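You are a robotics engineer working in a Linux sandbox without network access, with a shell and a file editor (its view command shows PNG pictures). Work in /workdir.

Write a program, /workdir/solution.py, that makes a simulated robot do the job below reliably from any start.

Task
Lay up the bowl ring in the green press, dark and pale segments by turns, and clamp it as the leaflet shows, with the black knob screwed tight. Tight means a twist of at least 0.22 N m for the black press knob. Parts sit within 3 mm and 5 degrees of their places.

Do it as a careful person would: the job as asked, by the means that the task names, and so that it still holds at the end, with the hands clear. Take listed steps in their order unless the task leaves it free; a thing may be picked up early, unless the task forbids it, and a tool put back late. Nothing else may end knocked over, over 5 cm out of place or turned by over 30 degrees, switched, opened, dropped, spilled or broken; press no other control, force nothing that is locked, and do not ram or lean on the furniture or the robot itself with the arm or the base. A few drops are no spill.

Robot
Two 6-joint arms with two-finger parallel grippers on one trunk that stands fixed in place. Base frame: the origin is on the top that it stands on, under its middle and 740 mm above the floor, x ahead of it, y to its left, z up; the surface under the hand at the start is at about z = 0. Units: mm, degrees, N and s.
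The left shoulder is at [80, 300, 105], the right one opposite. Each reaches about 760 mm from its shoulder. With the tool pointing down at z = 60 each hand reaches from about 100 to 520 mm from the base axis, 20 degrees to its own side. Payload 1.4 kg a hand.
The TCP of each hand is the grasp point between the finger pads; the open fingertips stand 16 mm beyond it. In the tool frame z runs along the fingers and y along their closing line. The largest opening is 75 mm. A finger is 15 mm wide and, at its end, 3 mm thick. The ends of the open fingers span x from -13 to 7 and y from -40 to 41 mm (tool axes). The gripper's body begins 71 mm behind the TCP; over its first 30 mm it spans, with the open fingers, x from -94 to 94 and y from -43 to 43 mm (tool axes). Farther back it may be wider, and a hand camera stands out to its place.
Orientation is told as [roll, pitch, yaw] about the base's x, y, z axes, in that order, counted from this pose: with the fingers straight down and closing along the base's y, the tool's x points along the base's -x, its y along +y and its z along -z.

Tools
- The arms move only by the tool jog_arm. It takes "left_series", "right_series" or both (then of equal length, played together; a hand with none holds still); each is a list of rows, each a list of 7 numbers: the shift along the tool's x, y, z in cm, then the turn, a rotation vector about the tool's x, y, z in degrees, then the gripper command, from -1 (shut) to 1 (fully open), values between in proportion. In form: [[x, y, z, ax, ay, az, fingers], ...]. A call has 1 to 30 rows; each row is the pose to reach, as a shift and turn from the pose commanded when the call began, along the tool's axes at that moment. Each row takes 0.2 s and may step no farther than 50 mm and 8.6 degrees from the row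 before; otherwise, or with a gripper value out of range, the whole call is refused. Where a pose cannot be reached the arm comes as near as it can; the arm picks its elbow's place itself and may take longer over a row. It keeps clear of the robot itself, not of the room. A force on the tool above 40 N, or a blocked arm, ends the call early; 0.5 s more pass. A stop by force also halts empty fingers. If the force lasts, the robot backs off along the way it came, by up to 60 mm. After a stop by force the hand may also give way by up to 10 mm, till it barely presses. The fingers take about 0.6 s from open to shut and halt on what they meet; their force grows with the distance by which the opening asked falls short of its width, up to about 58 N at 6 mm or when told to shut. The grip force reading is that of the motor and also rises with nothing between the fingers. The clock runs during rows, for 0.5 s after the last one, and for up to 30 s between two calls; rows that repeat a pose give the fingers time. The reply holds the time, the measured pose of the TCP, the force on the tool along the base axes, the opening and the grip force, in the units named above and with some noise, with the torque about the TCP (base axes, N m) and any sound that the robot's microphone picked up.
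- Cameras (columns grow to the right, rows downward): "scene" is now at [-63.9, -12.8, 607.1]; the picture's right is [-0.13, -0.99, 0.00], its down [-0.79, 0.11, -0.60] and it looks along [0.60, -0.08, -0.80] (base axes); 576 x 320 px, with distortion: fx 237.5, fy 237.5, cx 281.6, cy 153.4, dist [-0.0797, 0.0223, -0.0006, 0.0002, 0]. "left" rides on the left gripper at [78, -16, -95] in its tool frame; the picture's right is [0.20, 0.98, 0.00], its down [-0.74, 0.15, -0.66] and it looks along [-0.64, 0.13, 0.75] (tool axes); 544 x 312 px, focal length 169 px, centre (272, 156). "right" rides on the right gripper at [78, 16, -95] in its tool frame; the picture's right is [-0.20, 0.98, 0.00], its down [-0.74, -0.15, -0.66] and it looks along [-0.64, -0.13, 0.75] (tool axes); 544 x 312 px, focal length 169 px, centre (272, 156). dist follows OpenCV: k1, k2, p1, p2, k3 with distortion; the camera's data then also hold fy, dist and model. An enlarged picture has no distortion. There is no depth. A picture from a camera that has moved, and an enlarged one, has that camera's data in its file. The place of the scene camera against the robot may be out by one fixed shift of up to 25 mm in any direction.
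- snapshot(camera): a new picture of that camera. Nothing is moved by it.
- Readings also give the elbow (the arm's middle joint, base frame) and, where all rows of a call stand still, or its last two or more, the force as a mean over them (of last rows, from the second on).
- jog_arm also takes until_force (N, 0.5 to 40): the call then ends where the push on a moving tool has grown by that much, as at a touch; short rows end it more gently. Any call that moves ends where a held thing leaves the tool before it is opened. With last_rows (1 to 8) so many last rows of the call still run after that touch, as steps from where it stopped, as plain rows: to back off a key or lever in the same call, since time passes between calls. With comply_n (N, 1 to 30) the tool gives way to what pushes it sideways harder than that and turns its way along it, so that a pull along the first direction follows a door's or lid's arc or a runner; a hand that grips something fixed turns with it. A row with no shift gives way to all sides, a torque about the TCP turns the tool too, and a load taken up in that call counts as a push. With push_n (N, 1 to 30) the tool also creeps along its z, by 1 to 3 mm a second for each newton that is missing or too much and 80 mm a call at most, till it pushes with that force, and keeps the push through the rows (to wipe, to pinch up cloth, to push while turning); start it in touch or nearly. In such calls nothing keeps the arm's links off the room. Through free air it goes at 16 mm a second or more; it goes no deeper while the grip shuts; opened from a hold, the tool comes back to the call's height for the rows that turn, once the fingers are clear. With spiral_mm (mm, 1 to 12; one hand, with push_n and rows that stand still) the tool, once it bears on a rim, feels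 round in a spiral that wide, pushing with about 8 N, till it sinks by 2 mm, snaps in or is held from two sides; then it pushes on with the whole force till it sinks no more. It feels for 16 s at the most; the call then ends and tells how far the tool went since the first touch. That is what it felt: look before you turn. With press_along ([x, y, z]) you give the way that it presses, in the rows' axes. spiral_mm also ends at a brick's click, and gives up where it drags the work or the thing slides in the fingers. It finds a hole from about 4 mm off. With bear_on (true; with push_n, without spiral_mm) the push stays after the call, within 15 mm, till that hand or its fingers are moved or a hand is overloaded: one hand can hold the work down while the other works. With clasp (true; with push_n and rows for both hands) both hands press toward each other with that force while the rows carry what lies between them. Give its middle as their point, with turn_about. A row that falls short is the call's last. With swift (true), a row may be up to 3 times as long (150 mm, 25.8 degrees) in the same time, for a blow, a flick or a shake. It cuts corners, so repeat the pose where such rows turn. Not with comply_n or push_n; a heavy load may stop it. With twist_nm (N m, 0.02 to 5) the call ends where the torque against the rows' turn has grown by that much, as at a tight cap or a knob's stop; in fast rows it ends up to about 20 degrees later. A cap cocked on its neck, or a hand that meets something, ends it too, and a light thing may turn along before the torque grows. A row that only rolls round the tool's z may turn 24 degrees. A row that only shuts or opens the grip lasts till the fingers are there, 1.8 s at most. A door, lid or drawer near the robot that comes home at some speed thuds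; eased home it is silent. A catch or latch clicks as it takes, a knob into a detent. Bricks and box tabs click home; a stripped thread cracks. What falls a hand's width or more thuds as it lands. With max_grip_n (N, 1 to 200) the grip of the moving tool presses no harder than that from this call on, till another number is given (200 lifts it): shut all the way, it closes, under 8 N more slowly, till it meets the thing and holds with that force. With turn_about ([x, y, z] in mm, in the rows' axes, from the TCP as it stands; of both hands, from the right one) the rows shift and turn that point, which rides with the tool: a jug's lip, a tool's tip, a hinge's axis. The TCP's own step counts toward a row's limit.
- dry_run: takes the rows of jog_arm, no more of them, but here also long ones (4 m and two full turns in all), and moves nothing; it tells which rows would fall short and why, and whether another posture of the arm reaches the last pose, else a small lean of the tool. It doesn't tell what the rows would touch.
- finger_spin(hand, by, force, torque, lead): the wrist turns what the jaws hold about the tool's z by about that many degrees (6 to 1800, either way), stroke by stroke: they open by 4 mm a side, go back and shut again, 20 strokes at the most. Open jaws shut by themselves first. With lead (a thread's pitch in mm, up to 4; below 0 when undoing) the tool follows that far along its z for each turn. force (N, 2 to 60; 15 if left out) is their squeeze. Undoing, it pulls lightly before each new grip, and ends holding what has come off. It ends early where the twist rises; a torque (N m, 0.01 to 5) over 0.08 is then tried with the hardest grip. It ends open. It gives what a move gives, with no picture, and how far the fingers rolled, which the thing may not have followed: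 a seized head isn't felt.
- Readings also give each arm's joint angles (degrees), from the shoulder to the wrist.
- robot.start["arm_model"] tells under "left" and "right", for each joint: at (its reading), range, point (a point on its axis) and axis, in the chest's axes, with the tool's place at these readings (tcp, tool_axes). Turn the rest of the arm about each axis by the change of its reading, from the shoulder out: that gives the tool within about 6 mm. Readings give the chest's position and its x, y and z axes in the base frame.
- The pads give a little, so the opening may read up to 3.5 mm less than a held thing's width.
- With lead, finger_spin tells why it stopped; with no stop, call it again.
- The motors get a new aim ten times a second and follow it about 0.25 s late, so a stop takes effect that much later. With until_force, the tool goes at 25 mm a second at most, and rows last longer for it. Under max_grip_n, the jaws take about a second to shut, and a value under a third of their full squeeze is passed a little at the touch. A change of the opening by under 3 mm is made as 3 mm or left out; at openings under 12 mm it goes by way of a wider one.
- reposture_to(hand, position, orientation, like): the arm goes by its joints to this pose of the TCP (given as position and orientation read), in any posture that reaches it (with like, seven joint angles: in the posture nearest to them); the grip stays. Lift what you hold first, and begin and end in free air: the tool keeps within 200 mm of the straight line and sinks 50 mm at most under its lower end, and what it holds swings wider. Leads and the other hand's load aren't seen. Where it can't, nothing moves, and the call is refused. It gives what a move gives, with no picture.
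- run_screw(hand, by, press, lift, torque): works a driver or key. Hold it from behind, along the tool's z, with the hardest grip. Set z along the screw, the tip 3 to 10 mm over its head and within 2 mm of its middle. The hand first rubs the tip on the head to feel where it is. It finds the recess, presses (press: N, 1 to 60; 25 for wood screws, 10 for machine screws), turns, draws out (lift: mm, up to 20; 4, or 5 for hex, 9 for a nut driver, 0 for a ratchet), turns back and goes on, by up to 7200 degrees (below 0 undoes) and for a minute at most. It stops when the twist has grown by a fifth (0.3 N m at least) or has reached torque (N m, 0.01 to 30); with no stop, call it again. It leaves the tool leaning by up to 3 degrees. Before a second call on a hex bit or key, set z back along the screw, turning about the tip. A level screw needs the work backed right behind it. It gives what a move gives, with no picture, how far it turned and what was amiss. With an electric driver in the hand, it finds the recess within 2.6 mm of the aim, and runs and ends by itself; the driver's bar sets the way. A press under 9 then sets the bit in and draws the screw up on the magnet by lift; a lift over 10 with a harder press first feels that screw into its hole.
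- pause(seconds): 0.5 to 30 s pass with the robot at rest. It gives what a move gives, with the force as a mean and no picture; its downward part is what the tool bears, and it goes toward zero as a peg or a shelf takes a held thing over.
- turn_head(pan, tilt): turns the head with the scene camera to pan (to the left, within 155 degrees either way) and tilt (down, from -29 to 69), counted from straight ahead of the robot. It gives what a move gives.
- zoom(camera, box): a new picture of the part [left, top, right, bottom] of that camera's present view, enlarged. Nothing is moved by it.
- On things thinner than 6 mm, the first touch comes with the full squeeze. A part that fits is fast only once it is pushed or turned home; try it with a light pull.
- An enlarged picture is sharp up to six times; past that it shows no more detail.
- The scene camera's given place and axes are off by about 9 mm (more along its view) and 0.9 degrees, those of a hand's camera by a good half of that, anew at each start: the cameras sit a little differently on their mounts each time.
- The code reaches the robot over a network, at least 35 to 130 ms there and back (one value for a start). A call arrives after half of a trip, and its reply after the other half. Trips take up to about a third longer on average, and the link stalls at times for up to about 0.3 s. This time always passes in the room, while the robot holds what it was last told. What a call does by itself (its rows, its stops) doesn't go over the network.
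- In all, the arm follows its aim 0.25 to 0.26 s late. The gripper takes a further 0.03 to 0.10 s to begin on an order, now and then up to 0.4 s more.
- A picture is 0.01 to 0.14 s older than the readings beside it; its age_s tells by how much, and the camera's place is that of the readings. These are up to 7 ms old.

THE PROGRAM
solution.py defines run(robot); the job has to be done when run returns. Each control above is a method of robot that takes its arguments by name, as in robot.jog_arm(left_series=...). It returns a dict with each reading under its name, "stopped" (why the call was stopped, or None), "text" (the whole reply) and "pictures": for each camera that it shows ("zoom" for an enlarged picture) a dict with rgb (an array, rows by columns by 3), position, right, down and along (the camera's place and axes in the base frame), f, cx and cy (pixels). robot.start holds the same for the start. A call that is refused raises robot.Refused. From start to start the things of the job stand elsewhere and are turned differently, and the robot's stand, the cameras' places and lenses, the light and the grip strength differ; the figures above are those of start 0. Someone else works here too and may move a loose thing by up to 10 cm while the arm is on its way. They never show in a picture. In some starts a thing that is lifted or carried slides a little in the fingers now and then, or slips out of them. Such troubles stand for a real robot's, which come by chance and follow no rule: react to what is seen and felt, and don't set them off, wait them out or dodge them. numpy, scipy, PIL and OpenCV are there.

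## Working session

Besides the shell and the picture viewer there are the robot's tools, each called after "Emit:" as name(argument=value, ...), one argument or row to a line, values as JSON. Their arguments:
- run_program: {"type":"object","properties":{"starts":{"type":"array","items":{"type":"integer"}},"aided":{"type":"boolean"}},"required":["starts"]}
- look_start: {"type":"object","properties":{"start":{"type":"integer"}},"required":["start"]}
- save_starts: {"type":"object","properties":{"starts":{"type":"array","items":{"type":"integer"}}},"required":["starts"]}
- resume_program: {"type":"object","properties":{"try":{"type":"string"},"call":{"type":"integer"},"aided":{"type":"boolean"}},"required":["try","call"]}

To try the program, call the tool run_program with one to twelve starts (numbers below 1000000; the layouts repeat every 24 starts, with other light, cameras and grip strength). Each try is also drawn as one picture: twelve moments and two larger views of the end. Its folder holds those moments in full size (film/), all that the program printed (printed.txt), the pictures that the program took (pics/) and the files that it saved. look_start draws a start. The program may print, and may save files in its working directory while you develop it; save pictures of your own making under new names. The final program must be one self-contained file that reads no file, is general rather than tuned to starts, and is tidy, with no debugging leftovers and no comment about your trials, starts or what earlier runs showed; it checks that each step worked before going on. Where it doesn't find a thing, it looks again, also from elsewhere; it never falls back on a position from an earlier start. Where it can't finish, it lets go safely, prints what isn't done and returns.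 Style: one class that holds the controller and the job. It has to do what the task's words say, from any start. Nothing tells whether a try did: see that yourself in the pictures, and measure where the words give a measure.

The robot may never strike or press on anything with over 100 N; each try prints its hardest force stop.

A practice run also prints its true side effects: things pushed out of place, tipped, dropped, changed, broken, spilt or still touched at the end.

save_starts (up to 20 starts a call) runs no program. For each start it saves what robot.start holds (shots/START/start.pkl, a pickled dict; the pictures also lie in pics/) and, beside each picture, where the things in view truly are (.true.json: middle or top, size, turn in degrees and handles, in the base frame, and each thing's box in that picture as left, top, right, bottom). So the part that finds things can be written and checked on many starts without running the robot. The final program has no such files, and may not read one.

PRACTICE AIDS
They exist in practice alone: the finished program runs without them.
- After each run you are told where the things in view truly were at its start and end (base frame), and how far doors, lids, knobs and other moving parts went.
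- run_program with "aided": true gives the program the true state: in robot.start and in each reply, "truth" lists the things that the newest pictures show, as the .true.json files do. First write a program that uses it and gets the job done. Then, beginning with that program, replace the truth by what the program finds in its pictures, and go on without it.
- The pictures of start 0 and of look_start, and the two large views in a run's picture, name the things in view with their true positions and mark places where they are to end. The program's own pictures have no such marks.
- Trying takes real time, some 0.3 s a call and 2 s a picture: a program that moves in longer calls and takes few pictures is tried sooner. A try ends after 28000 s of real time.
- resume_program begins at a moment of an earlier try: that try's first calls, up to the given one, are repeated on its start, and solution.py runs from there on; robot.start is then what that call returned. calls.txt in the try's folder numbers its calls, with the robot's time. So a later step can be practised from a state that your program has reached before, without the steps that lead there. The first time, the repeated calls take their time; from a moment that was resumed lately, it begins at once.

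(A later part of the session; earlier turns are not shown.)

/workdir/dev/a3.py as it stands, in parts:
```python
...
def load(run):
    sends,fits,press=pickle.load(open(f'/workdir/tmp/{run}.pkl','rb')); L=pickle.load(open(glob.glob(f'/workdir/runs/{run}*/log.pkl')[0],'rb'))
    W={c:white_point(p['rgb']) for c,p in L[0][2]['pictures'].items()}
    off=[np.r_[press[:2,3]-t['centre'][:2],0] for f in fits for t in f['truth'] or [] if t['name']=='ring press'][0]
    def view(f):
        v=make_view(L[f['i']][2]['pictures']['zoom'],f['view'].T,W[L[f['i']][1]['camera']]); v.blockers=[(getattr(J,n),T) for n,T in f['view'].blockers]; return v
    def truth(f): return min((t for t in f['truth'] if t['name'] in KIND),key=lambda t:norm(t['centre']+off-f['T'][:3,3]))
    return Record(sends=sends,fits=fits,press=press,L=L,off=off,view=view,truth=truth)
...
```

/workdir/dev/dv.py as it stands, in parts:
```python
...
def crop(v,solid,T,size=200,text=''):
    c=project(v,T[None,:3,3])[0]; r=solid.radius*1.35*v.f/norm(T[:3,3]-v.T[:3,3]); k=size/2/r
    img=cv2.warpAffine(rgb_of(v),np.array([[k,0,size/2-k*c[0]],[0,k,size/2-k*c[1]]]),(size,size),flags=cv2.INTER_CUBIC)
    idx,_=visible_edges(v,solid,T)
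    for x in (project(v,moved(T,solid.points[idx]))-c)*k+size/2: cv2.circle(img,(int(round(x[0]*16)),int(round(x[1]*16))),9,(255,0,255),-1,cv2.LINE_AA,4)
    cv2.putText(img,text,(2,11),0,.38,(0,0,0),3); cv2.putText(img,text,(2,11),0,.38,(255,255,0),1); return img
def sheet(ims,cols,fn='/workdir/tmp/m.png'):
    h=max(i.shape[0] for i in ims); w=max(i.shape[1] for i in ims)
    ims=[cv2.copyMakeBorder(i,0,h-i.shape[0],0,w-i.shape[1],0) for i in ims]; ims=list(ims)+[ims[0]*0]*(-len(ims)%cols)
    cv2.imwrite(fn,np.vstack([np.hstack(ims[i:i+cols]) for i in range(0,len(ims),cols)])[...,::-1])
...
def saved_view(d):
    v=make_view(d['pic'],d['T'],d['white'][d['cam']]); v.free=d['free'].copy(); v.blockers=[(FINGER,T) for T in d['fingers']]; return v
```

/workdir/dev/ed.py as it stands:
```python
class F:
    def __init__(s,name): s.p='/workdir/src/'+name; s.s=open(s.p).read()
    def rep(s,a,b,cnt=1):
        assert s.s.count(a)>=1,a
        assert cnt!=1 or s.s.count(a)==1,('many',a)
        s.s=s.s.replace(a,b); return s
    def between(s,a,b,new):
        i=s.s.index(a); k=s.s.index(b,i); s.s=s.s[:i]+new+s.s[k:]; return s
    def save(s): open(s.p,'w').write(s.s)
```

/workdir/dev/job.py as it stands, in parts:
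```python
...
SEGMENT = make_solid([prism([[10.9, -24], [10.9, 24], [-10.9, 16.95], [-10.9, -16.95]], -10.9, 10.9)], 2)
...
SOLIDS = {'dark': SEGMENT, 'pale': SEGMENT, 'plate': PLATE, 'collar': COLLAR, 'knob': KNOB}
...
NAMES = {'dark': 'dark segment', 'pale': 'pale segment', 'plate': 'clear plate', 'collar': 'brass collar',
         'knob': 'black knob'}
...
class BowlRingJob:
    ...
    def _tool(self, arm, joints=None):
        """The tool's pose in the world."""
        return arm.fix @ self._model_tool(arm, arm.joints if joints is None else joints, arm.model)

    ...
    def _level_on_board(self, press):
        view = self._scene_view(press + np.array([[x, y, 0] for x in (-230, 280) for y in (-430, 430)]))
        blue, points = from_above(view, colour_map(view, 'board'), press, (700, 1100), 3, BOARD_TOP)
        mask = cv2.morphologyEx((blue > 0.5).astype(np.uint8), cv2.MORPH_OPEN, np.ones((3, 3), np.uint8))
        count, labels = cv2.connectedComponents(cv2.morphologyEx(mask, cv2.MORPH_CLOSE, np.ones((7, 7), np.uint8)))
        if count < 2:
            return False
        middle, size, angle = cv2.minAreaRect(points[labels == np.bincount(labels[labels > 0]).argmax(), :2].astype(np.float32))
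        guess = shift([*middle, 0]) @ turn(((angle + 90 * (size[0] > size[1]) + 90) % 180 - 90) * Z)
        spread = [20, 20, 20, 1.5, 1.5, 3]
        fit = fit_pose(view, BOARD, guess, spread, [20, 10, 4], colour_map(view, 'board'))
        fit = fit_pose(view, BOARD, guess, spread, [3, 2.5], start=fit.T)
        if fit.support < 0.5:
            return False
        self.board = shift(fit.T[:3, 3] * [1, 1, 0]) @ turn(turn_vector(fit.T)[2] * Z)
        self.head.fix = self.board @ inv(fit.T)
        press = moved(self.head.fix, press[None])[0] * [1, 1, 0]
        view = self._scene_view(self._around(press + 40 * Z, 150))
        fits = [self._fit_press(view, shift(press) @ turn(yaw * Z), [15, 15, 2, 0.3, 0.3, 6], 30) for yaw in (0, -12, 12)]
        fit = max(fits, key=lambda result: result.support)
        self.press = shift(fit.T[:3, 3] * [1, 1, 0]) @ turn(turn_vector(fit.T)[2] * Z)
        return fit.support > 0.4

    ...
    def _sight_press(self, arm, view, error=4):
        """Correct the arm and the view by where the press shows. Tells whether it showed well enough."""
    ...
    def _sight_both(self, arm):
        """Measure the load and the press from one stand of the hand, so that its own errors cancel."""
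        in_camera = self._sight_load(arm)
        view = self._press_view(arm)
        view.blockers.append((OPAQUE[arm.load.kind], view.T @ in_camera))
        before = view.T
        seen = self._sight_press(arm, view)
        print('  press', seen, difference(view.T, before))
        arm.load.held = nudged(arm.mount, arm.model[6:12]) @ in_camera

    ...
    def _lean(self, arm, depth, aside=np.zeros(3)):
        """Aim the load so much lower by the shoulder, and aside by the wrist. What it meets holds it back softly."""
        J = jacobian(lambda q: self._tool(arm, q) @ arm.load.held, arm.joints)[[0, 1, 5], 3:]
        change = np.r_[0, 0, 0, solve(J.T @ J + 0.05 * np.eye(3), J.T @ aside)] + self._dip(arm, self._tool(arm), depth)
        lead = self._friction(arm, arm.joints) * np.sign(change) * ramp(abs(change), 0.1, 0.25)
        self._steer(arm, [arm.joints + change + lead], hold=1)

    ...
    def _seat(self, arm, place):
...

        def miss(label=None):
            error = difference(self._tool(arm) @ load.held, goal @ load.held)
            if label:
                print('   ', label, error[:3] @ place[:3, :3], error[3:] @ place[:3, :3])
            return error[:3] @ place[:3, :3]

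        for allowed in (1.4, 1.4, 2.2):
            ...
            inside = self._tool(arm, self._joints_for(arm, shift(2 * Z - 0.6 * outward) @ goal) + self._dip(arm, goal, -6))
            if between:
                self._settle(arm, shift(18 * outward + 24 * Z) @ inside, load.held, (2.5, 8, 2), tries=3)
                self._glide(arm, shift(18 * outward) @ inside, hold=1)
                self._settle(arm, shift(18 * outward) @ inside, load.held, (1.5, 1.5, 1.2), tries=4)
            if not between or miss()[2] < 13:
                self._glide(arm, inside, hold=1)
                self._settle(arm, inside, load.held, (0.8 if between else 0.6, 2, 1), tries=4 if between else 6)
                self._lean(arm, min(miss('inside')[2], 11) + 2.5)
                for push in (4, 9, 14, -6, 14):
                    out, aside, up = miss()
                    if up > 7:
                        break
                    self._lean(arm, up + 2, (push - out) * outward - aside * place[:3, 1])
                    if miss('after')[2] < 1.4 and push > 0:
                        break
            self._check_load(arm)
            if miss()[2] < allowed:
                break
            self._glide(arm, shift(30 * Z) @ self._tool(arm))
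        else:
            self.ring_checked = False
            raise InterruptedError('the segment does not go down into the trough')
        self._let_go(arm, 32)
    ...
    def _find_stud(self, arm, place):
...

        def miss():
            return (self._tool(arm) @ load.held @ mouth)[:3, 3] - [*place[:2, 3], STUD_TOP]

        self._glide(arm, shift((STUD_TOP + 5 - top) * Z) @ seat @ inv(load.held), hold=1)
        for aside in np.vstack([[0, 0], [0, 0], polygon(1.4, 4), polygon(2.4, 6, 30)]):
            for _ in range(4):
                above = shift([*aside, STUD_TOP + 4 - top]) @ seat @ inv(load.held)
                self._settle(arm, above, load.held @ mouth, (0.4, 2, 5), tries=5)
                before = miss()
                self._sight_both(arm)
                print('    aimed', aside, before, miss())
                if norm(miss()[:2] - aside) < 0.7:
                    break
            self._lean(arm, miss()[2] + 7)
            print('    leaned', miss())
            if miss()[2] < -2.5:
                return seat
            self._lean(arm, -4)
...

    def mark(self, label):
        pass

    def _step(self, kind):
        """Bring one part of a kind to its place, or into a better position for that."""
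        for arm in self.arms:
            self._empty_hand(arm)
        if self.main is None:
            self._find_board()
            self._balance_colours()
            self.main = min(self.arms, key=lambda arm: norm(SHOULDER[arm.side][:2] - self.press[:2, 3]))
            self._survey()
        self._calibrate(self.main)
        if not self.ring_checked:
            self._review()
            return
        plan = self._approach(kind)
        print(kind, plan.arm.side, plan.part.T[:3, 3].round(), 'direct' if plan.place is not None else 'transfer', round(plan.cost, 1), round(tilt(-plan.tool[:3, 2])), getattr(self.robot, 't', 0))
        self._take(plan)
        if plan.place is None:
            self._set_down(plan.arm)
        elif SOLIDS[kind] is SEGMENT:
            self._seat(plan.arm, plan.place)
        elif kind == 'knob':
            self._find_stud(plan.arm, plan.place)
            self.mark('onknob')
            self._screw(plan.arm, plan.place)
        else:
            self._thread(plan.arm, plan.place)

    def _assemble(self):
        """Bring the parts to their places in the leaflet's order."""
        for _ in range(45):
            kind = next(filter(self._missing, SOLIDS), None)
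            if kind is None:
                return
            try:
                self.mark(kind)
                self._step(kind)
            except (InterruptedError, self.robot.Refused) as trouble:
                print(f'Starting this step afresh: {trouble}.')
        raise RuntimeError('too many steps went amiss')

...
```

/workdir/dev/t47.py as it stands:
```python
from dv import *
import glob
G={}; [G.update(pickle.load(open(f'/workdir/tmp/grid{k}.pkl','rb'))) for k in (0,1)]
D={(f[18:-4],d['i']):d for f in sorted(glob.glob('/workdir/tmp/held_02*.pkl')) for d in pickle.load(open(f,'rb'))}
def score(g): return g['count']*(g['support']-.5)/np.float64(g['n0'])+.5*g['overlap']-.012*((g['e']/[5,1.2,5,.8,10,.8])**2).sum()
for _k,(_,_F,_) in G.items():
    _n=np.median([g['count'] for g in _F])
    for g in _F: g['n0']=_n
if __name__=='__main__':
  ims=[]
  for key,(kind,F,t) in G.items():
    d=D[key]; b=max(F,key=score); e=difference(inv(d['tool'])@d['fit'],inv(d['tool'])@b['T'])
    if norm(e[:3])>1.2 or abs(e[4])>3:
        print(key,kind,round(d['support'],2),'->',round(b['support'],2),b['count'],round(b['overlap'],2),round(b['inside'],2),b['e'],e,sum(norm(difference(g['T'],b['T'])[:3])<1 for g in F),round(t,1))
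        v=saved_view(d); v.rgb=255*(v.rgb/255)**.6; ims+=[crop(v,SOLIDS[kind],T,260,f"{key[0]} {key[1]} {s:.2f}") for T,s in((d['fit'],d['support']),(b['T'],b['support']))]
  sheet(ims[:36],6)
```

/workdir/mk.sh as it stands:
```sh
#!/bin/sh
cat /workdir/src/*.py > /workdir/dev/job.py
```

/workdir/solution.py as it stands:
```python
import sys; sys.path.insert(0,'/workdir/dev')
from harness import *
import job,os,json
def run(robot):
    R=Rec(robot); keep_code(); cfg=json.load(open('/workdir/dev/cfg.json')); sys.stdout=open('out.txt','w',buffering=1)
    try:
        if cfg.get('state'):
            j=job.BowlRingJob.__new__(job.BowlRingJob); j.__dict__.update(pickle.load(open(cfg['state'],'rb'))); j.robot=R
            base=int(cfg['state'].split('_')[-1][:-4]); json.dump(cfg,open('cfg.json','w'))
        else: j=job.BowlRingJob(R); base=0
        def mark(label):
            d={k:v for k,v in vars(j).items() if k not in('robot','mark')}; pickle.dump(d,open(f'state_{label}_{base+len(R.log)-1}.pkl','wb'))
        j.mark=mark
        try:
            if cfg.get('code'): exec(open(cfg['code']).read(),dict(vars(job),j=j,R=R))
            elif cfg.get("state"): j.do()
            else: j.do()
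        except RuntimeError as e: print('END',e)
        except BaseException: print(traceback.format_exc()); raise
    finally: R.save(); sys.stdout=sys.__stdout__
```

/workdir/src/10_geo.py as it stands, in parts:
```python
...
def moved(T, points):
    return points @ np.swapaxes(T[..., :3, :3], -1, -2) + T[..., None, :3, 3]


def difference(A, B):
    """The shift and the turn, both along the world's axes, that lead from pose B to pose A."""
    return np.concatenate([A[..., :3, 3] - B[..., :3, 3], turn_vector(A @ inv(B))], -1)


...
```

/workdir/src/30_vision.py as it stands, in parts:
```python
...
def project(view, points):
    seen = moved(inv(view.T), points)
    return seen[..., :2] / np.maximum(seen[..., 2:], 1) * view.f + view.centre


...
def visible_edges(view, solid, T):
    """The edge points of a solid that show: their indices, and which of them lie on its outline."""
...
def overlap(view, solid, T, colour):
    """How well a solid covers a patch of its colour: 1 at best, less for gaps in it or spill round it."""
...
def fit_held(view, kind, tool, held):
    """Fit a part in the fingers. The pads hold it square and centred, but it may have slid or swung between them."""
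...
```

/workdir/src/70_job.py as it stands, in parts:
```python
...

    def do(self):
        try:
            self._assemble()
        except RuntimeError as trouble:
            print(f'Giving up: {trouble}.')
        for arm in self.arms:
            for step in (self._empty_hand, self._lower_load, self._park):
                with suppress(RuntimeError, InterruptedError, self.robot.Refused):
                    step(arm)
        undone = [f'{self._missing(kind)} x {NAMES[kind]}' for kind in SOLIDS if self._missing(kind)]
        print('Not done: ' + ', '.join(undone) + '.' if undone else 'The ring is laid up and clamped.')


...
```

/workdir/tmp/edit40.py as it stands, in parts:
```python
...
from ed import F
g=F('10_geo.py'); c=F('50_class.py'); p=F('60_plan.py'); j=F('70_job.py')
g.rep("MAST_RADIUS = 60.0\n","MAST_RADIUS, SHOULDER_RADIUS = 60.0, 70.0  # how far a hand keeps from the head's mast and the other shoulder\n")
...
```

```bash
cd /workdir/dev && export OMP_NUM_THREADS=1 && cat > t50.py <<'E'
from t47 import *
ims=[]
for key in [('025_start16',475),('025_start2',311),('025_start2',128),('023_start9',275)]:
    d=D[key]; v=saved_view(d); f=fit_held(v,d['kind'],d['tool'],d['held']); v.rgb=255*(v.rgb/255)**.5
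    print(key,d['t'],difference(inv(d['tool'])@d['fit'],d['held']),difference(inv(d['tool'])@f.T,d['held']))
    ims+=[crop(v,SOLIDS[d['kind']],T,400,f"{key} {s:.2f}") for T,s in((d['fit'],d['support']),(f.T,f.support))]
sheet(ims,4)
E
python t50.py; grep -A22 "^knob" ../runs/025_start16/out.txt | cut -c1-120 | head -40
```

```text
('025_start16', 475) 662.6 [-2.11 -1.43  0.01  7.15  0.4  -0.16] [-2.95  0.3   2.3   0.28 -1.68 -0.11]
('025_start2', 311) 415.4 [ 0.13 -0.02 -0.01  0.09  0.19  0.06] [-0.3   0.06  0.58 -0.05  0.87 -0.42]
('025_start2', 128) 172.8 [-0.98 -1.01 -0.68  0.45 -0.17  0.48] [-5.29  1.04  3.24  0.05 -5.7   0.24]
('023_start9', 275) 368.2 [-1.54 -0.08  0.77  0.61 -5.29 -0.25] [ 6.45  0.3  -5.73  0.4  13.5   0.31]
knob left [ 369. -125.   30.] direct 3.1 11 645.8
  take knob 39.9 [ 0.1  1.  -2.6 -0.7  1.1 -0.4]
  load knob 0.78 194 [-2.1 -1.4  0.   7.2  0.4 -0.2]
  press True [-2.5 -1.2  0.7 -0.1 -0.5  0.3]
  load knob 0.76 194 [ 0.2 -0.1 -0.4  0.5 -0.2  0.4]
  press True [ 0.   1.1 -0.2  0.5  0.1 -0. ]
    aimed [0. 0.] [-0.3  0.1  4. ] [0.7 2.  3.4]
  load knob 0.79 193 [-0.2 -0.   0.2 -0.1  0.1 -0.1]
  press True [ 0.   0.  -0.5 -0.1  0.   0. ]
    aimed [0. 0.] [-0.1 -0.   3.6] [ 1.1 -0.8  3.1]
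  load knob 0.8 193 [ 0.   0.1 -0.  -0.1  0.1 -0. ]
  press True [ 0.  -0.5 -0.2 -0.1  0.  -0.1]
    aimed [0. 0.] [0.6 0.  3.8] [ 1.9 -0.7  3.9]
  load knob 0.79 193 [ 0.  -0.  -0.  -0.2  0.2 -0.2]
  press True [ 0.2  0.7  0.3  0.  -0.   0.1]
    aimed [0. 0.] [-0.   0.3  3.6] [1.3 0.5 4. ]
    leaned [ 0.4  1.5 -1.1]
  load knob 0.81 193 [-0.   0.  -0.1 -0.3 -0.5 -0. ]
  press True [-0.3 -0.5  0.2 -0.  -0.  -0.1]
    aimed [0. 0.] [0.  0.4 4.4] [ 0.8 -0.6  4.6]
  load knob 0.81 194 [ 0.1 -0.  -0.1  0.1  0.   0.1]
  press True [ 0.3  0.3 -0.4 -0.  -0.  -0.1]
    aimed [0. 0.] [0.  0.3 4.3] [1.3 0.3 4.2]
```

View /workdir/tmp/m.png

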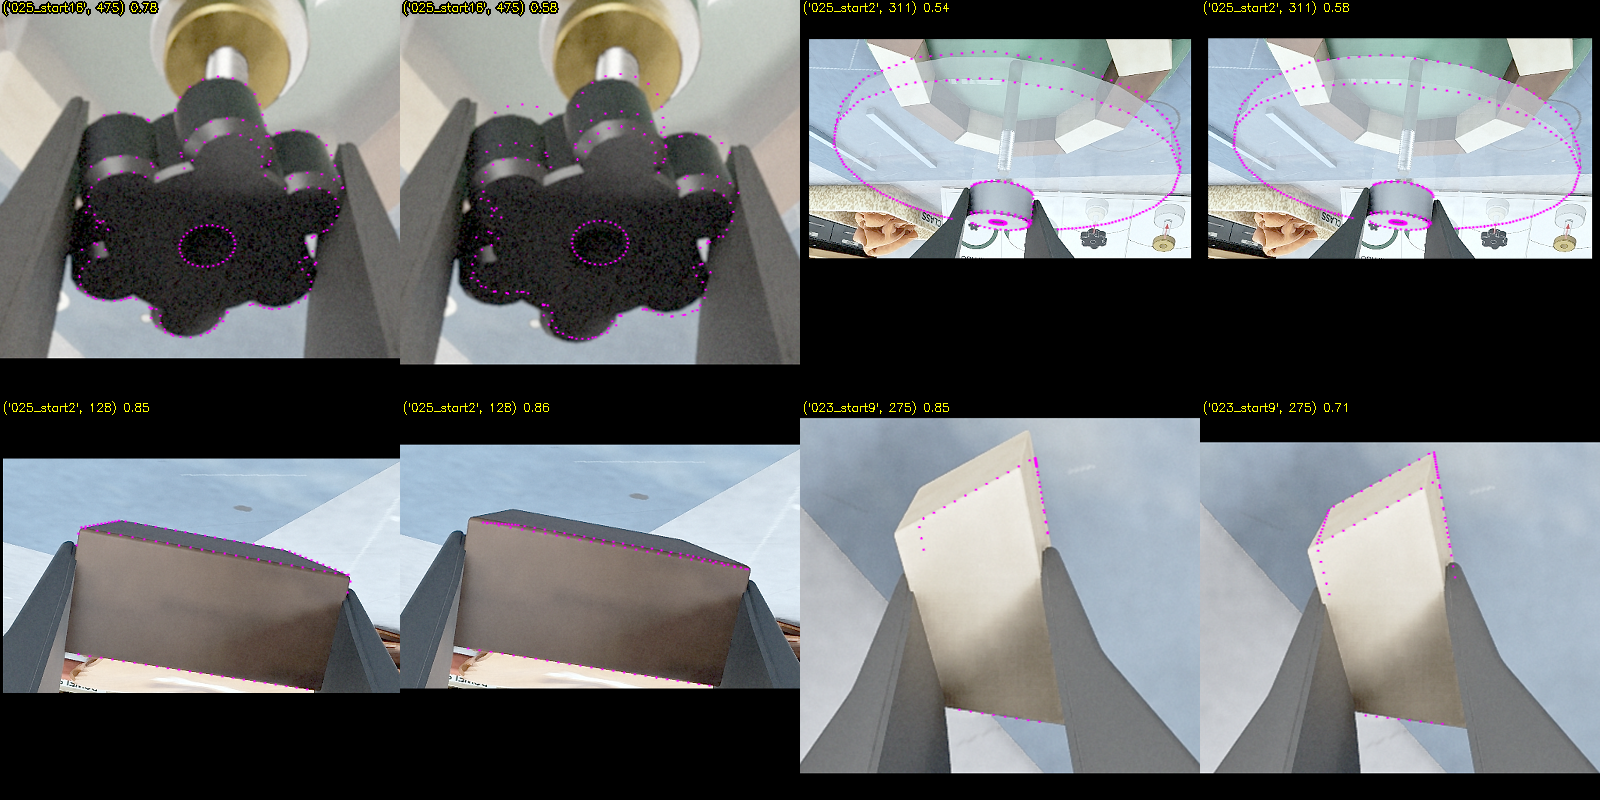

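```bash
cd /workdir && cat > tmp/edit45.py <<'E'
import sys; sys.path.insert(0,'/workdir/dev')
from ed import F
f=F('30_vision.py')
f.between("    usual_count = np.median","def match_guesses",'''
    def length(fit):
        """How much of the picture's edges a fit accounts for: edges that fall together count once."""
        pixels = project(view, moved(fit.T, solid.points[visible_edges(view, solid, fit.T)[0]]))
        return len(np.unique((pixels / (2 * mm)).round(), axis=0))

    lengths = np.array([length(fit) for fit in fits])
    strays = norm(difference(inv(tool) @ np.array([fit.T for fit in fits]), held) / spread, axis=1)
    scores = [share * (fit.support - 0.5) + 0.5 * overlap(view, solid, fit.T, colour) - 0.012 * min(stray, 3) ** 2
              for fit, share, stray in zip(fits, lengths / (np.median(lengths) + 1), strays)]
    return fits[np.argmax(scores)]


''')
f.save()
E
python tmp/edit45.py && ./mk.sh && cd dev && export OMP_NUM_THREADS=1 && cat > t49.py <<'E'
from t47 import *
ts=[];ims=[]
for n,(key,d) in enumerate(D.items()):
    if n%2!=int(sys.argv[1]): continue
    v=saved_view(d); t=time.time(); f=fit_held(v,d['kind'],d['tool'],d['held']); ts.append(time.time()-t)
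    ref=d['fit']; e=difference(inv(d['tool'])@f.T,inv(d['tool'])@ref)
    if norm(e[:3])>(1.6 if SOLIDS[d['kind']] is SEGMENT else .6) or norm(e[3:])>4.5:
        print(key,d['kind'],key in G,round(d['support'],2),round(f.support,2),e,flush=True)
        v.rgb=255*(v.rgb/255)**.6; ims+=[crop(v,SOLIDS[d['kind']],T,260,f"{key[0]} {key[1]} {s:.2f}") for T,s in((d['fit'],d['support']),(f.T,f.support))]
print(np.mean(ts),max(ts)); pickle.dump(ims,open(f'/workdir/tmp/ims{sys.argv[1]}.pkl','wb'))
E
python t49.py 0 & python t49.py 1; wait; python -c "
from dv import *
sheet(sum([pickle.load(open(f'/workdir/tmp/ims{k}.pkl','rb')) for k in (0,1)],[])[:36],6)"
```

```text
('023_start9', 77) dark True 0.89 0.93 [ 2.68  1.19 -2.41 -1.6   5.23 -0.55]
('023_start9', 275) pale True 0.85 0.71 [ 7.98  0.38 -6.5  -0.2  18.78  0.65]
('023_start9', 269) pale True 0.87 0.74 [ 5.89 -0.38 -4.95 -3.78 14.93 -1.75]
('025_start14', 145) dark True 0.56 0.88 [  1.18  -0.03   2.76  -0.84 -13.6    0.66]
('025_start14', 157) dark True 0.62 0.89 [-3.89  1.63  4.4  -2.35 -1.14  0.06]
('025_start15', 257) pale True 0.83 0.82 [-1.04 -0.33  2.2  -1.    0.36 -0.3 ]
('025_start16', 82) dark True 0.96 0.94 [ 4.96 -0.66 -4.35  0.77 10.22  0.18]
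('025_start16', 102) dark True 0.96 0.93 [-0.89 -0.05  4.19 -0.36 12.54 -0.38]
('025_start16', 117) dark True 0.83 0.97 [-0.78  0.11  1.83 -0.15 -5.9  -0.16]
('025_start16', 129) dark True 0.88 0.97 [-0.89  0.22  2.14  0.08 -6.8  -0.4 ]
('025_start19', 94) dark True 0.8 0.84 [ 1.19  0.16 -1.74 -0.17  1.3  -0.35]
('025_start2', 300) plate True 0.53 0.57 [-0.35  0.05  0.5  -0.2   0.75 -0.47]
('025_start2', 311) plate False 0.54 0.58 [-0.42  0.07  0.58 -0.14  0.68 -0.48]
('025_start3', 127) dark True 0.73 0.82 [ 6.31 -0.15 -7.27 -1.61  7.82  0.16]
0.5110016598420984 0.9253799915313721
0.5156233983881333 0.9499897956848145
```

View /workdir/tmp/m.png

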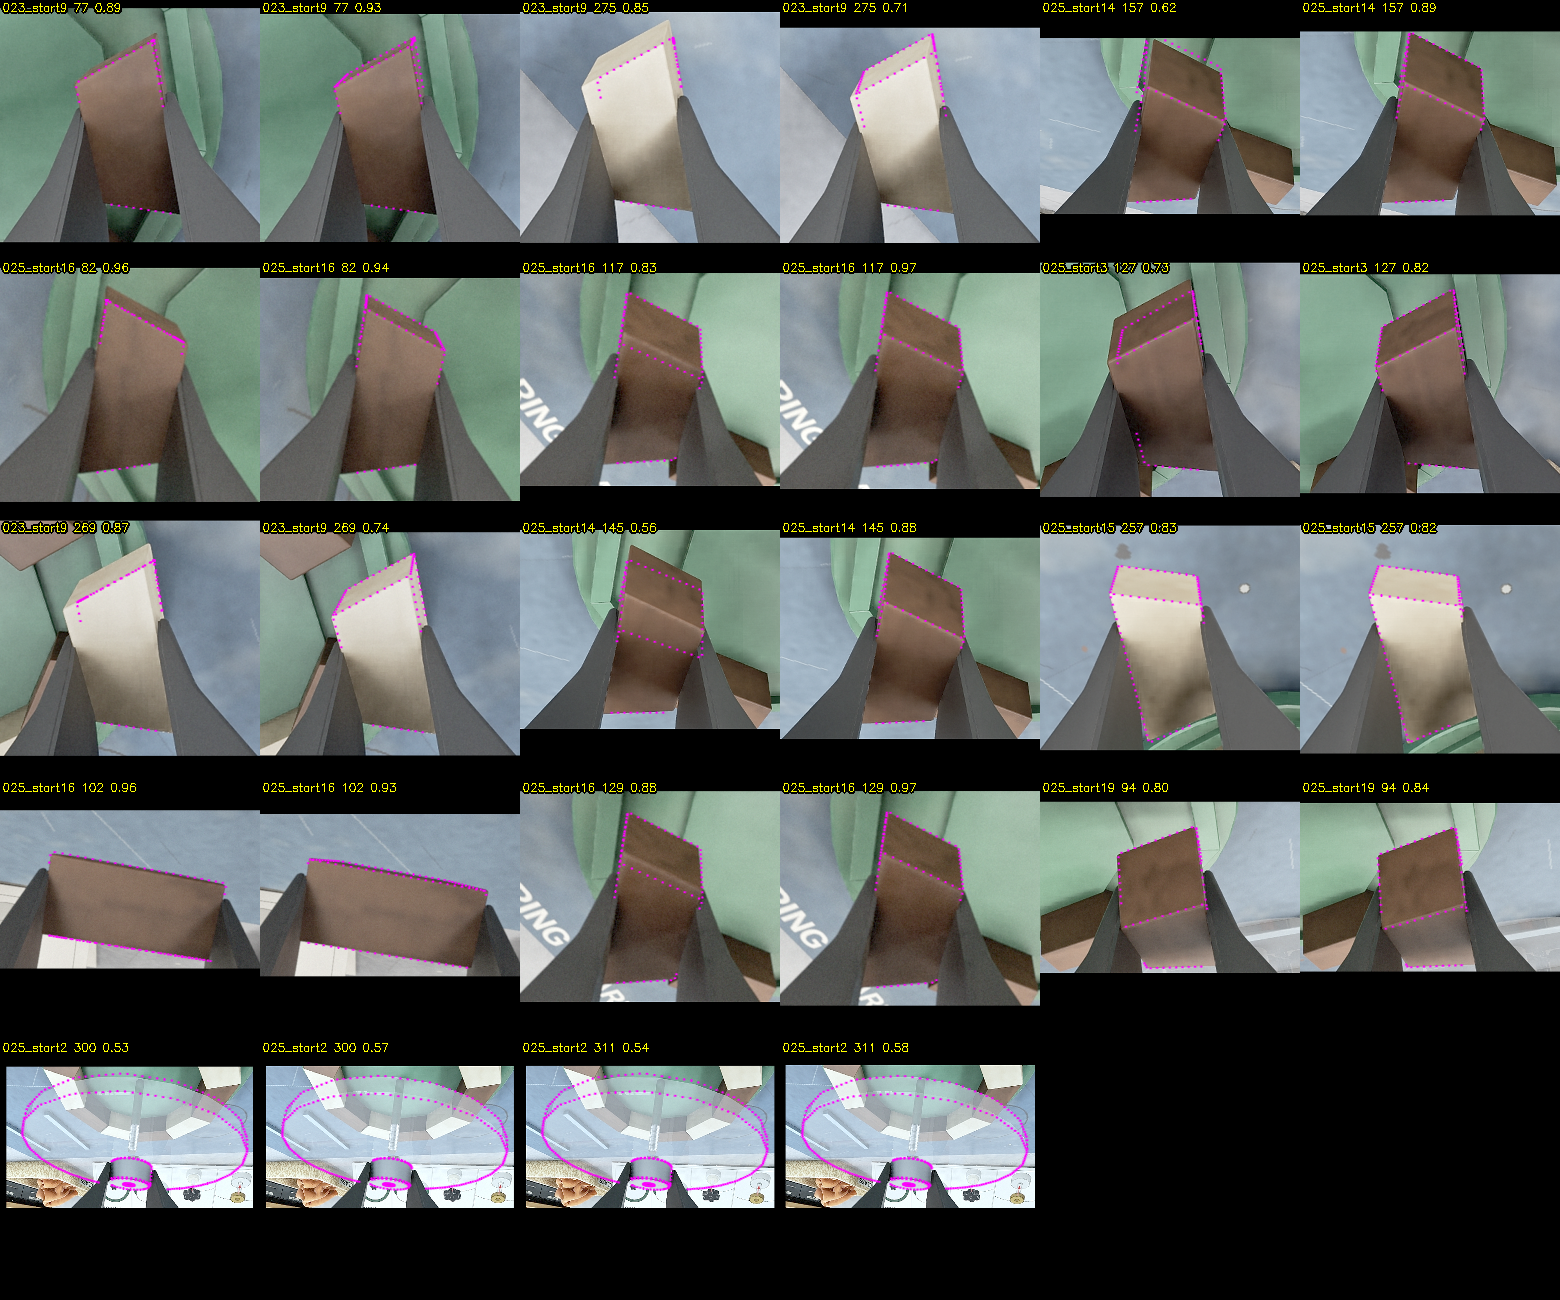

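```bash
cd /workdir && cat mk.sh && cat > tmp/edit46.py <<'E'
import sys,re; sys.path.insert(0,'/workdir/dev')
from ed import F
f=F('70_job.py')
f.rep("if fit.support < 0.5:\n            raise InterruptedError(f'the {NAMES[load.kind]} does not sit","if fit.support < 0.4:\n            raise InterruptedError(f'the {NAMES[load.kind]} does not sit")
f.rep("""        before = view.T
        seen = self._sight_press(arm, view)
        print('  press', seen, difference(view.T, before))
""","""        before, count = view.T, len(arm.sightings)  # dbg
        self._sight_press(arm, view)
        print('  press', len(arm.sightings) > count, difference(view.T, before))
""")
f.rep("""        def miss(label=None):
            error = difference(self._tool(arm) @ load.held, goal @ load.held)
            if label:
                print('   ', label, error[:3] @ place[:3, :3], error[3:] @ place[:3, :3])
            return error[:3] @ place[:3, :3]
""","""        def miss():
            return difference(self._tool(arm) @ load.held, goal @ load.held)[:3] @ place[:3, :3]
""")
f.rep("""                self._lean(arm, min(miss('inside')[2], 11) + 2.5)
""","""                print('    inside', miss())
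                self._lean(arm, min(miss()[2], 11) + 2.5)
""")
f.rep("""                    if miss('after')[2] < 1.4 and push > 0:
""","""                    print('    after', miss())
                    if miss()[2] < 1.4 and push > 0:
""")
f.rep("                before = miss()\n","                before = miss()  # dbg\n")
f.rep("""    def mark(self, label):
        pass

""","""    def mark(self, label):  # dbg
        pass  # dbg
  # dbg
""")
f.rep("            self.mark('onknob')\n","            self.mark('onknob')  # dbg\n")
f.rep("                self.mark(kind)\n","                self.mark(kind)  # dbg\n")
f.rep("for _ in range(45):","for _ in range(60):")
f.s=re.sub(r"(?m)^( *print\(('  |kind,).*\))$",r"\1  # dbg",f.s)
f.save()
E
python tmp/edit46.py && cat > mk.sh <<'E'
#!/bin/sh
cd /workdir && cat src/10_geo.py src/20_solids.py src/30_vision.py src/40_grips.py src/50_class.py src/60_plan.py src/70_job.py > dev/job.py && grep -v '# dbg$' dev/job.py > dev/final.py && python -m py_compile dev/job.py dev/final.py && wc -l dev/job.py dev/final.py
E
./mk.sh && grep -n "print(" dev/final.py; python -m pyflakes dev/final.py 2>&1 | head; awk 'length>120' dev/final.py | wc -l; awk 'length>125' dev/final.py | wc -l
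```

```text
#!/bin/sh
cat /workdir/src/*.py > /workdir/dev/job.py
  1774 dev/job.py
  1752 dev/final.py
  3526 total
1672:                print(f'Turning on: {trouble}.')
1735:                print(f'Starting this step afresh: {trouble}.')
1742:            print(f'Giving up: {trouble}.')
1748:        print('Not done: ' + ', '.join(undone) + '.' if undone else 'The ring is laid up and clamped.')
python3.13: No module named pyflakes
24
9
```

```bash
cd /workdir && grep -l -E "left the tool|slipped" runs/*/out.txt | while read f; do echo "== $f"; grep -B5 -A3 -E "left the tool|slipped" $f | cut -c1-220 | head -24; done
```

```text
== runs/019_start10/out.txt
  take dark 48.4 [-1.1  0.6 -0.6 -0.1  0.7  0.7]
  opening 42.2
Starting this step afresh: the fingers missed the dark segment.
dark left [236. 307.  12.] transfer 10.3 25 251.5
  take dark 48.4 [-0.1  0.5 -0.8  0.   0.2  0.3]
Starting this step afresh: the left arm stopped in row 4 (left hand): the held thing left the tool; the commanded pose is now the measured one.
dark left [234. 306.  12.] transfer 10.3 25 274.6
  take dark 48.4 [ 0.7 -0.7  0.   0.1  0.5 -0.1]
Starting this step afresh: the left arm stopped in row 4 (left hand): the held thing left the tool; the commanded pose is now the measured one.
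dark left [233. 306.  12.] transfer 10.3 25 298.6
  take dark 48.4 [-0.3  0.3 -1.5 -0.1  0.4  0.2]
  opening 41.3
--
  opening 36.2
Starting this step afresh: the fingers missed the dark segment.
dark left [221. 318.  12.] transfer 10.2 32 349.5
  take dark 48.4 [ 1.1  1.  -1.2  0.1  0.1  0.1]
  opening 37.8
Starting this step afresh: the left arm stopped in row 1 (left hand): the held thing left the tool; the commanded pose is now the measured one.
dark left [206. 317.  13.] transfer 10.2 35 368.4
  take dark 48.4 [ 1.9  0.7 -2.9  0.  -0.   0.3]
  opening 0.0
== runs/019_start13/out.txt
  take dark 48.4 [ 4.3  0.6 -4.5  0.5 -0.3 -0.4]
  opening 66.6
Starting this step afresh: the fingers missed the dark segment.
dark right [253. -79.  15.] transfer 11.6 39 230.0
  take dark 48.4 [ 1.1  0.   0.1 -0.   0.2  0.2]
Starting this step afresh: the right arm stopped in row 4 (right hand): the held thing left the tool; the commanded pose is now the measured one.
dark right [252. -75.  13.] transfer 12.6 42 263.8
  take dark 48.4 [ 4.8  0.4 -6.   0.8 -0.2 -0.4]
  opening 57.6
--
  take dark 48.4 [ 1.9 -1.2 -3.4  0.3 -0.1 -0.1]
  opening 39.0
Starting this step afresh: the fingers missed the dark segment.
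dark right [253. -72.  14.] transfer 11.1 35 322.9
  take dark 48.4 [ 1.2  0.  -1.1 -0.2  0.2  0.2]
Starting this step afresh: the right arm stopped in row 4 (right hand): the held thing left the tool; the commanded pose is now the measured one.
dark right [252. -66.  13.] transfer 11.8 32 356.9
  take dark 48.4 [ 0.3  0.6  0.9 -0.   0.2  0.1]
Starting this step afresh: the right arm stopped in row 4 (right hand): the held thing left the tool; the commanded pose is now the measured one.
dark right [250. -61.  13.] transfer 11.8 35 389.5
  take dark 48.4 [0.4 0.9 0.8 0.  0.2 0.3]
  opening 42.2
--
  take dark 48.4 [ 3.3  1.4 -5.1  0.6 -0.2 -0.1]
== runs/019_start17/out.txt
  press True [-0.1  0.3 -1.  -0.5  0.  -0.3]
    inside [-0.4 -0.4  6.7] [-0.6 -0.5  0.1]
    after [ 0.5  0.5 -0.6] [ 0.4 -0.4  0.1]
pale left [366. 510.  11.] transfer 10.0 28 314.2
  take pale 48.4 [0.4 0.2 1.2 0.  0.  0.1]
Starting this step afresh: the left arm stopped in row 4 (left hand): the held thing left the tool; the commanded pose is now the measured one.
pale left [366. 507.  11.] transfer 10.1 32 339.4
  take pale 48.4 [ 0.7  1.1  1.2  0.3 -0.2  0.1]
Starting this step afresh: the left arm stopped in row 4 (left hand): the held thing left the tool; the commanded pose is now the measured one.
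pale left [364. 505.  10.] transfer 10.1 32 363.2
  take pale 48.4 [ 0.9 -0.8  0.7 -0.  -0.3  0. ]
  opening 41.5
--
  take pale 48.4 [ 0.3 -1.2 -0.8  0.4  0.3 -0.2]
  opening 41.8
Starting this step afresh: the fingers missed the pale segment.
pale left [363. 504.  10.] transfer 10.0 32 405.3
  take pale 48.4 [ 0.8 -0.8 -0.2 -0.3  0.1 -0.3]
Starting this step afresh: the left arm stopped in row 4 (left hand): the held thing left the tool; the commanded pose is now the measured one.
pale left [361. 500.  10.] transfer 12.1 42 431.6
  take pale 48.4 [ 1.5 -2.8 -4.8 -0.1  0.4 -0.3]
  opening 58.0
Starting this step afresh: the fingers missed the pale segment.
pale left [360. 502.  11.] transfer 10.3 39 448.4
== runs/019_start8/out.txt
  take pale 48.4 [-1.5  0.  -0.9  0.5 -1.4 -0.6]
  opening 39.4
Starting this step afresh: the fingers missed the pale segment.
pale left [186. -88.  14.] transfer 10.6 21 846.0
  take pale 48.4 [-0.6 -1.   1.   0.2 -0.8 -0.4]
Starting this step afresh: the left arm stopped in row 4 (left hand): the held thing left the tool; the commanded pose is now the measured one.
pale left [189. -89.  14.] transfer 10.2 35 876.1
  take pale 48.4 [ 0.7 -0.1  1.2 -0.2 -0.5 -0.3]
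  opening 41.3
== runs/021_start17/out.txt
    after [ 0.4  0.7 -0.4] [-0.4  0.3  0.2]
Starting this step afresh: the pale segment is not where it was.
pale left [433. 530.   9.] transfer 12.8 11 364.1
  take pale 22 [-0.6 -0.6 -0.7  0.4  0.7 -0. ]
  load pale 0.94 68 [ 0.3  0.8 -1.8 -0.   0.9  0.2]
Starting this step afresh: the left arm stopped in row 2 (left hand): the held thing left the tool; the commanded pose is now the measured one.
pale left [435. 438.  24.] direct 0.9 7 400.6
  take pale 22 [-0.9  0.9 -1.  -0.1 -0.   0.1]
  load pale 0.93 72 [ 0.4  0.8  0.2 -0.6 -0.2 -0.1]
== runs/022_start18/out.txt
  review pale 0.95 237 [ 0.2 -0.6  0.1] [ 0.  -0.5 -0.7]
  review pale 0.97 257 [ 0.4  0.3 -0. ] [ 0.  -0.6  0.4]
  review pale 0.98 222 [ 0.1  0.1 -0.1] [ 0.3 -0.8 -0.1]
plate left [521. -53.  34.] direct 4.0 35 435.8
  take plate 34.0 [ 0.5 -1.4  0.6 -0.1 -0.4  0.1]
Starting this step afresh: the left arm stopped in row 6 (left hand): the held thing left the tool; the commanded pose is now the measured one.
plate left [510.  21.  45.] direct 3.6 26 464.0
  take plate 34.0 [ 1.4 -0.4  0.7 -1.1  0.4 -0.2]
  load plate 0.59 299 [-0.2  0.3 -1.   1.6  0.5  0.2]
== runs/023_start2/out.txt
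    lowered [ 0.4 -0.6 -0.4  0.1  0.1  0.3]
collar left [624.  32.  14.] transfer 21.2 43 474.2
Starting this step afresh: a move stopped in row 4 (left hand): the force on the tool passed its limit at 40 N (the readings are from after the stop); the commanded pose is now the measured one.
collar left [624.  34.  15.] transfer 26.5 40 483.3
  take collar 26 [-1.  -0.2 -1.3  0.3  0.3  0. ]
Starting this step afresh: a move stopped in row 4 (left hand): the held thing left the tool; the commanded pose is now the measured one.
Starting this step afresh: no way to take the brass collar as it was seen.
Starting this step afresh: no way to take the brass collar as it was seen.
Starting this step afresh: no way to take the brass collar as it was seen.
== runs/023_start3/out.txt
  review pale 0.92 204 [0.3 0.6 0.2] [-0.2  0.2  0.5]
  review pale 0.9 218 [-0.2  0.4 -0. ] [ 0.1 -0.5  0. ]
  review pale 0.9 238 [ 0.1 -0.9  0.2] [ 0.   0.4 -0.5]
plate right [ 490. -423.   32.] direct 0.4 4 417.1
  take plate 34.0 [ 0.1  0.4  0.7  0.2  0.1 -0.1]
Starting this step afresh: a move stopped in row 5 (right hand): the held thing left the tool; the commanded pose is now the measured one.
plate right [ 484. -371.   32.] direct 0.5 7 444.1
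  take plate 34.0 [-0.4 -0.6  0.4  0.4 -0.1 -0.1]
  load plate 0.73 240 [-0.1  0.4  1.8  0.1  0.3  0.3]
```

```bash
cd /workdir && cat > tmp/edit47.py <<'E'
import sys,re; sys.path.insert(0,'/workdir/dev')
from ed import F
f=F('70_job.py')
f.rep("""        except RuntimeError as trouble:
            print(f'Giving up: {trouble}.')
        for arm in self.arms:
            for step in (self._empty_hand, self._lower_load, self._park):
                with suppress(RuntimeError, InterruptedError, self.robot.Refused):
""","""        except Exception as trouble:  # whatever it was, the hands have to let go and get clear
            print(f'Giving up: {trouble}.')
            __import__('traceback').print_exc(file=__import__('sys').stdout)  # dbg
        for arm in self.arms:
            for step in (self._empty_hand, self._lower_load, self._park):
                with suppress(Exception):
""")
f.rep("""    def do(self):
""","""    def do(self):
        \"\"\"Do the job, leave both hands empty and clear, and tell what is not done.\"\"\"
""")
f.save()
E
python tmp/edit47.py && ./mk.sh && cp dev/final.py solution.py
```

```text
  1776 dev/job.py
  1753 dev/final.py
  3529 total
```

Emit:
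run_program(
  starts=[45,47],
)

```text
start 45: the program ran to its end; ended at 756 s after 495 calls; force stops 0; side effects: none; picture: runs/026_start45/film.png
truly, at the start (base frame, mm): walnut segment middle [280.0, 80.0, 25.0], turned -90.0 degrees; maple segment middle [258.0, 17.0, 25.0], turned 133.0 degrees; walnut segment middle [280.0, -70.0, 25.0], turned -82.0 degrees; maple segment middle [328.0, 90.0, 25.0], turned 54.0 degrees; walnut segment middle [386.0, 20.0, 25.0], turned 24.0 degrees; maple segment middle [323.0, -68.0, 25.0], turned 105.0 degrees; walnut segment middle [486.0, 146.0, 19.0], turned 85.0 degrees; maple segment middle [282.0, -348.0, 25.0], turned -12.0 degrees; maple segment middle [260.0, -522.0, 25.0], turned 16.0 degrees; clear press plate middle [460.0, -420.0, 33.0], turned -90.0 degrees; brass collar middle [556.0, -39.0, 19.0], turned 85.0 degrees; black press knob middle [387.0, -537.0, 25.0], turned 23.0 degrees; ring press middle [370.0, -220.0, 57.0], turned -90.0 degrees; bowl ring board middle [400.0, -220.0, 11.0], turned -90.0 degrees; truck chassis middle [410.0, 550.0, 149.0], turned 92.0 degrees; truck chassis middle [410.0, 550.0, 167.0], turned 91.0 degrees
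truly, at the end (base frame, mm): walnut segment middle [388.0, -281.0, 39.0], turned -163.0 degrees; maple segment middle [305.0, -220.0, 39.0], turned 90.0 degrees; walnut segment middle [433.0, -221.0, 39.0], turned -91.0 degrees; maple segment middle [421.0, -183.0, 39.0], turned -54.0 degrees; walnut segment middle [388.0, -159.0, 39.0], turned -18.0 degrees; maple segment middle [420.0, -259.0, 39.0], turned -127.0 degrees; walnut segment middle [317.0, -183.0, 39.0], turned 54.0 degrees; maple segment middle [349.0, -159.0, 39.0], turned 18.0 degrees; walnut segment middle [317.0, -257.0, 39.0], turned -54.0 degrees; maple segment middle [349.0, -281.0, 39.0], turned 161.0 degrees; clear press plate middle [370.0, -220.0, 62.0], turned -61.0 degrees; brass collar middle [369.0, -220.0, 79.0], turned 76.0 degrees; black press knob middle [370.0, -220.0, 95.0], turned 25.0 degrees; truck chassis middle [410.0, 550.0, 185.0], turned 92.0 degrees; truck chassis middle [410.0, 550.0, 167.0], turned 91.0 degrees; truck chassis middle [410.0, 550.0, 149.0], turned 92.0 degrees
Starting this step afresh: the fingers missed the dark segment.
The ring is laid up and clamped.

start 47: the program ran to its end; ended at 710 s after 482 calls; force stops 0; side effects: none; picture: runs/026_start47/film.png
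truly, at the start (base frame, mm): walnut segment middle [294.0, 472.0, 25.0], turned 1.0 degrees; maple segment middle [287.0, 367.0, 25.0], turned 131.0 degrees; walnut segment middle [264.0, 314.0, 19.0], turned -169.0 degrees; maple segment middle [379.0, 492.0, 21.0], turned 67.0 degrees; walnut segment middle [396.0, 355.0, 25.0], turned -96.0 degrees; maple segment middle [396.0, 280.0, 25.0], turned -90.0 degrees; walnut segment middle [475.0, 405.0, 25.0], turned 11.0 degrees; maple segment middle [293.0, -22.0, 25.0], turned -108.0 degrees; walnut segment middle [325.0, -95.0, 25.0], turned 82.0 degrees; maple segment middle [312.0, -233.0, 19.0], turned 61.0 degrees; clear press plate middle [510.0, -70.0, 33.0], turned -90.0 degrees; brass collar middle [549.0, 88.0, 19.0], turned -87.0 degrees; black press knob middle [379.0, -208.0, 25.0], turned -44.0 degrees; ring press middle [420.0, 130.0, 57.0], turned -90.0 degrees; bowl ring board middle [450.0, 130.0, 11.0], turned -90.0 degrees; bowl ring leaflet middle [772.0, 122.0, 133.0], turned -99.0 degrees
truly, at the end (base frame, mm): walnut segment middle [484.0, 130.0, 39.0], turned -90.0 degrees; maple segment middle [356.0, 131.0, 39.0], turned 90.0 degrees; walnut segment middle [368.0, 168.0, 39.0], turned 54.0 degrees; maple segment middle [400.0, 191.0, 39.0], turned 18.0 degrees; walnut segment middle [440.0, 69.0, 39.0], turned -162.0 degrees; maple segment middle [472.0, 92.0, 39.0], turned -126.0 degrees; walnut segment middle [441.0, 190.0, 39.0], turned -18.0 degrees; maple segment middle [472.0, 167.0, 39.0], turned -54.0 degrees; walnut segment middle [368.0, 93.0, 39.0], turned 126.0 degrees; maple segment middle [400.0, 70.0, 39.0], turned 161.0 degrees; clear press plate middle [420.0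, 131.0, 62.0], turned -72.0 degrees; brass collar middle [420.0, 130.0, 79.0], turned -87.0 degrees; black press knob middle [420.0, 130.0, 95.0], turned -28.0 degrees; wheel tray middle [230.0, 920.0, 163.0], turned 89.0 degrees
Starting this step afresh: the pale segment is not where it was.
The ring is laid up and clamped.
```

```bash
cd /workdir && cp solution.py dev/fallback_026.py; ls pics tmp/*leaf* runs/00[1-4]*/pics 2>/dev/null | head -60
```

```text
pics:

runs/003_start2/pics:
000_left.json
000_left.png
000_right.json
000_right.png
000_scene.json
000_scene.png
001_zoom.json
001_zoom.png
002_zoom.json
002_zoom.png
003_zoom.json
003_zoom.png
005_scene.json
005_scene.png
006_zoom.json
006_zoom.png
007_zoom.json
007_zoom.png
008_zoom.json
008_zoom.png
009_zoom.json
009_zoom.png
010_zoom.json
010_zoom.png

runs/004_start0/pics:
000_left.json
000_left.png
000_right.json
000_right.png
000_scene.json
000_scene.png
008_right.json
008_right.png
009_zoom.json
009_zoom.png
011_zoom.json
011_zoom.png
013_zoom.json
013_zoom.png
016_zoom.json
016_zoom.png
020_left.json
020_left.png
021_scene.json
021_scene.png
```

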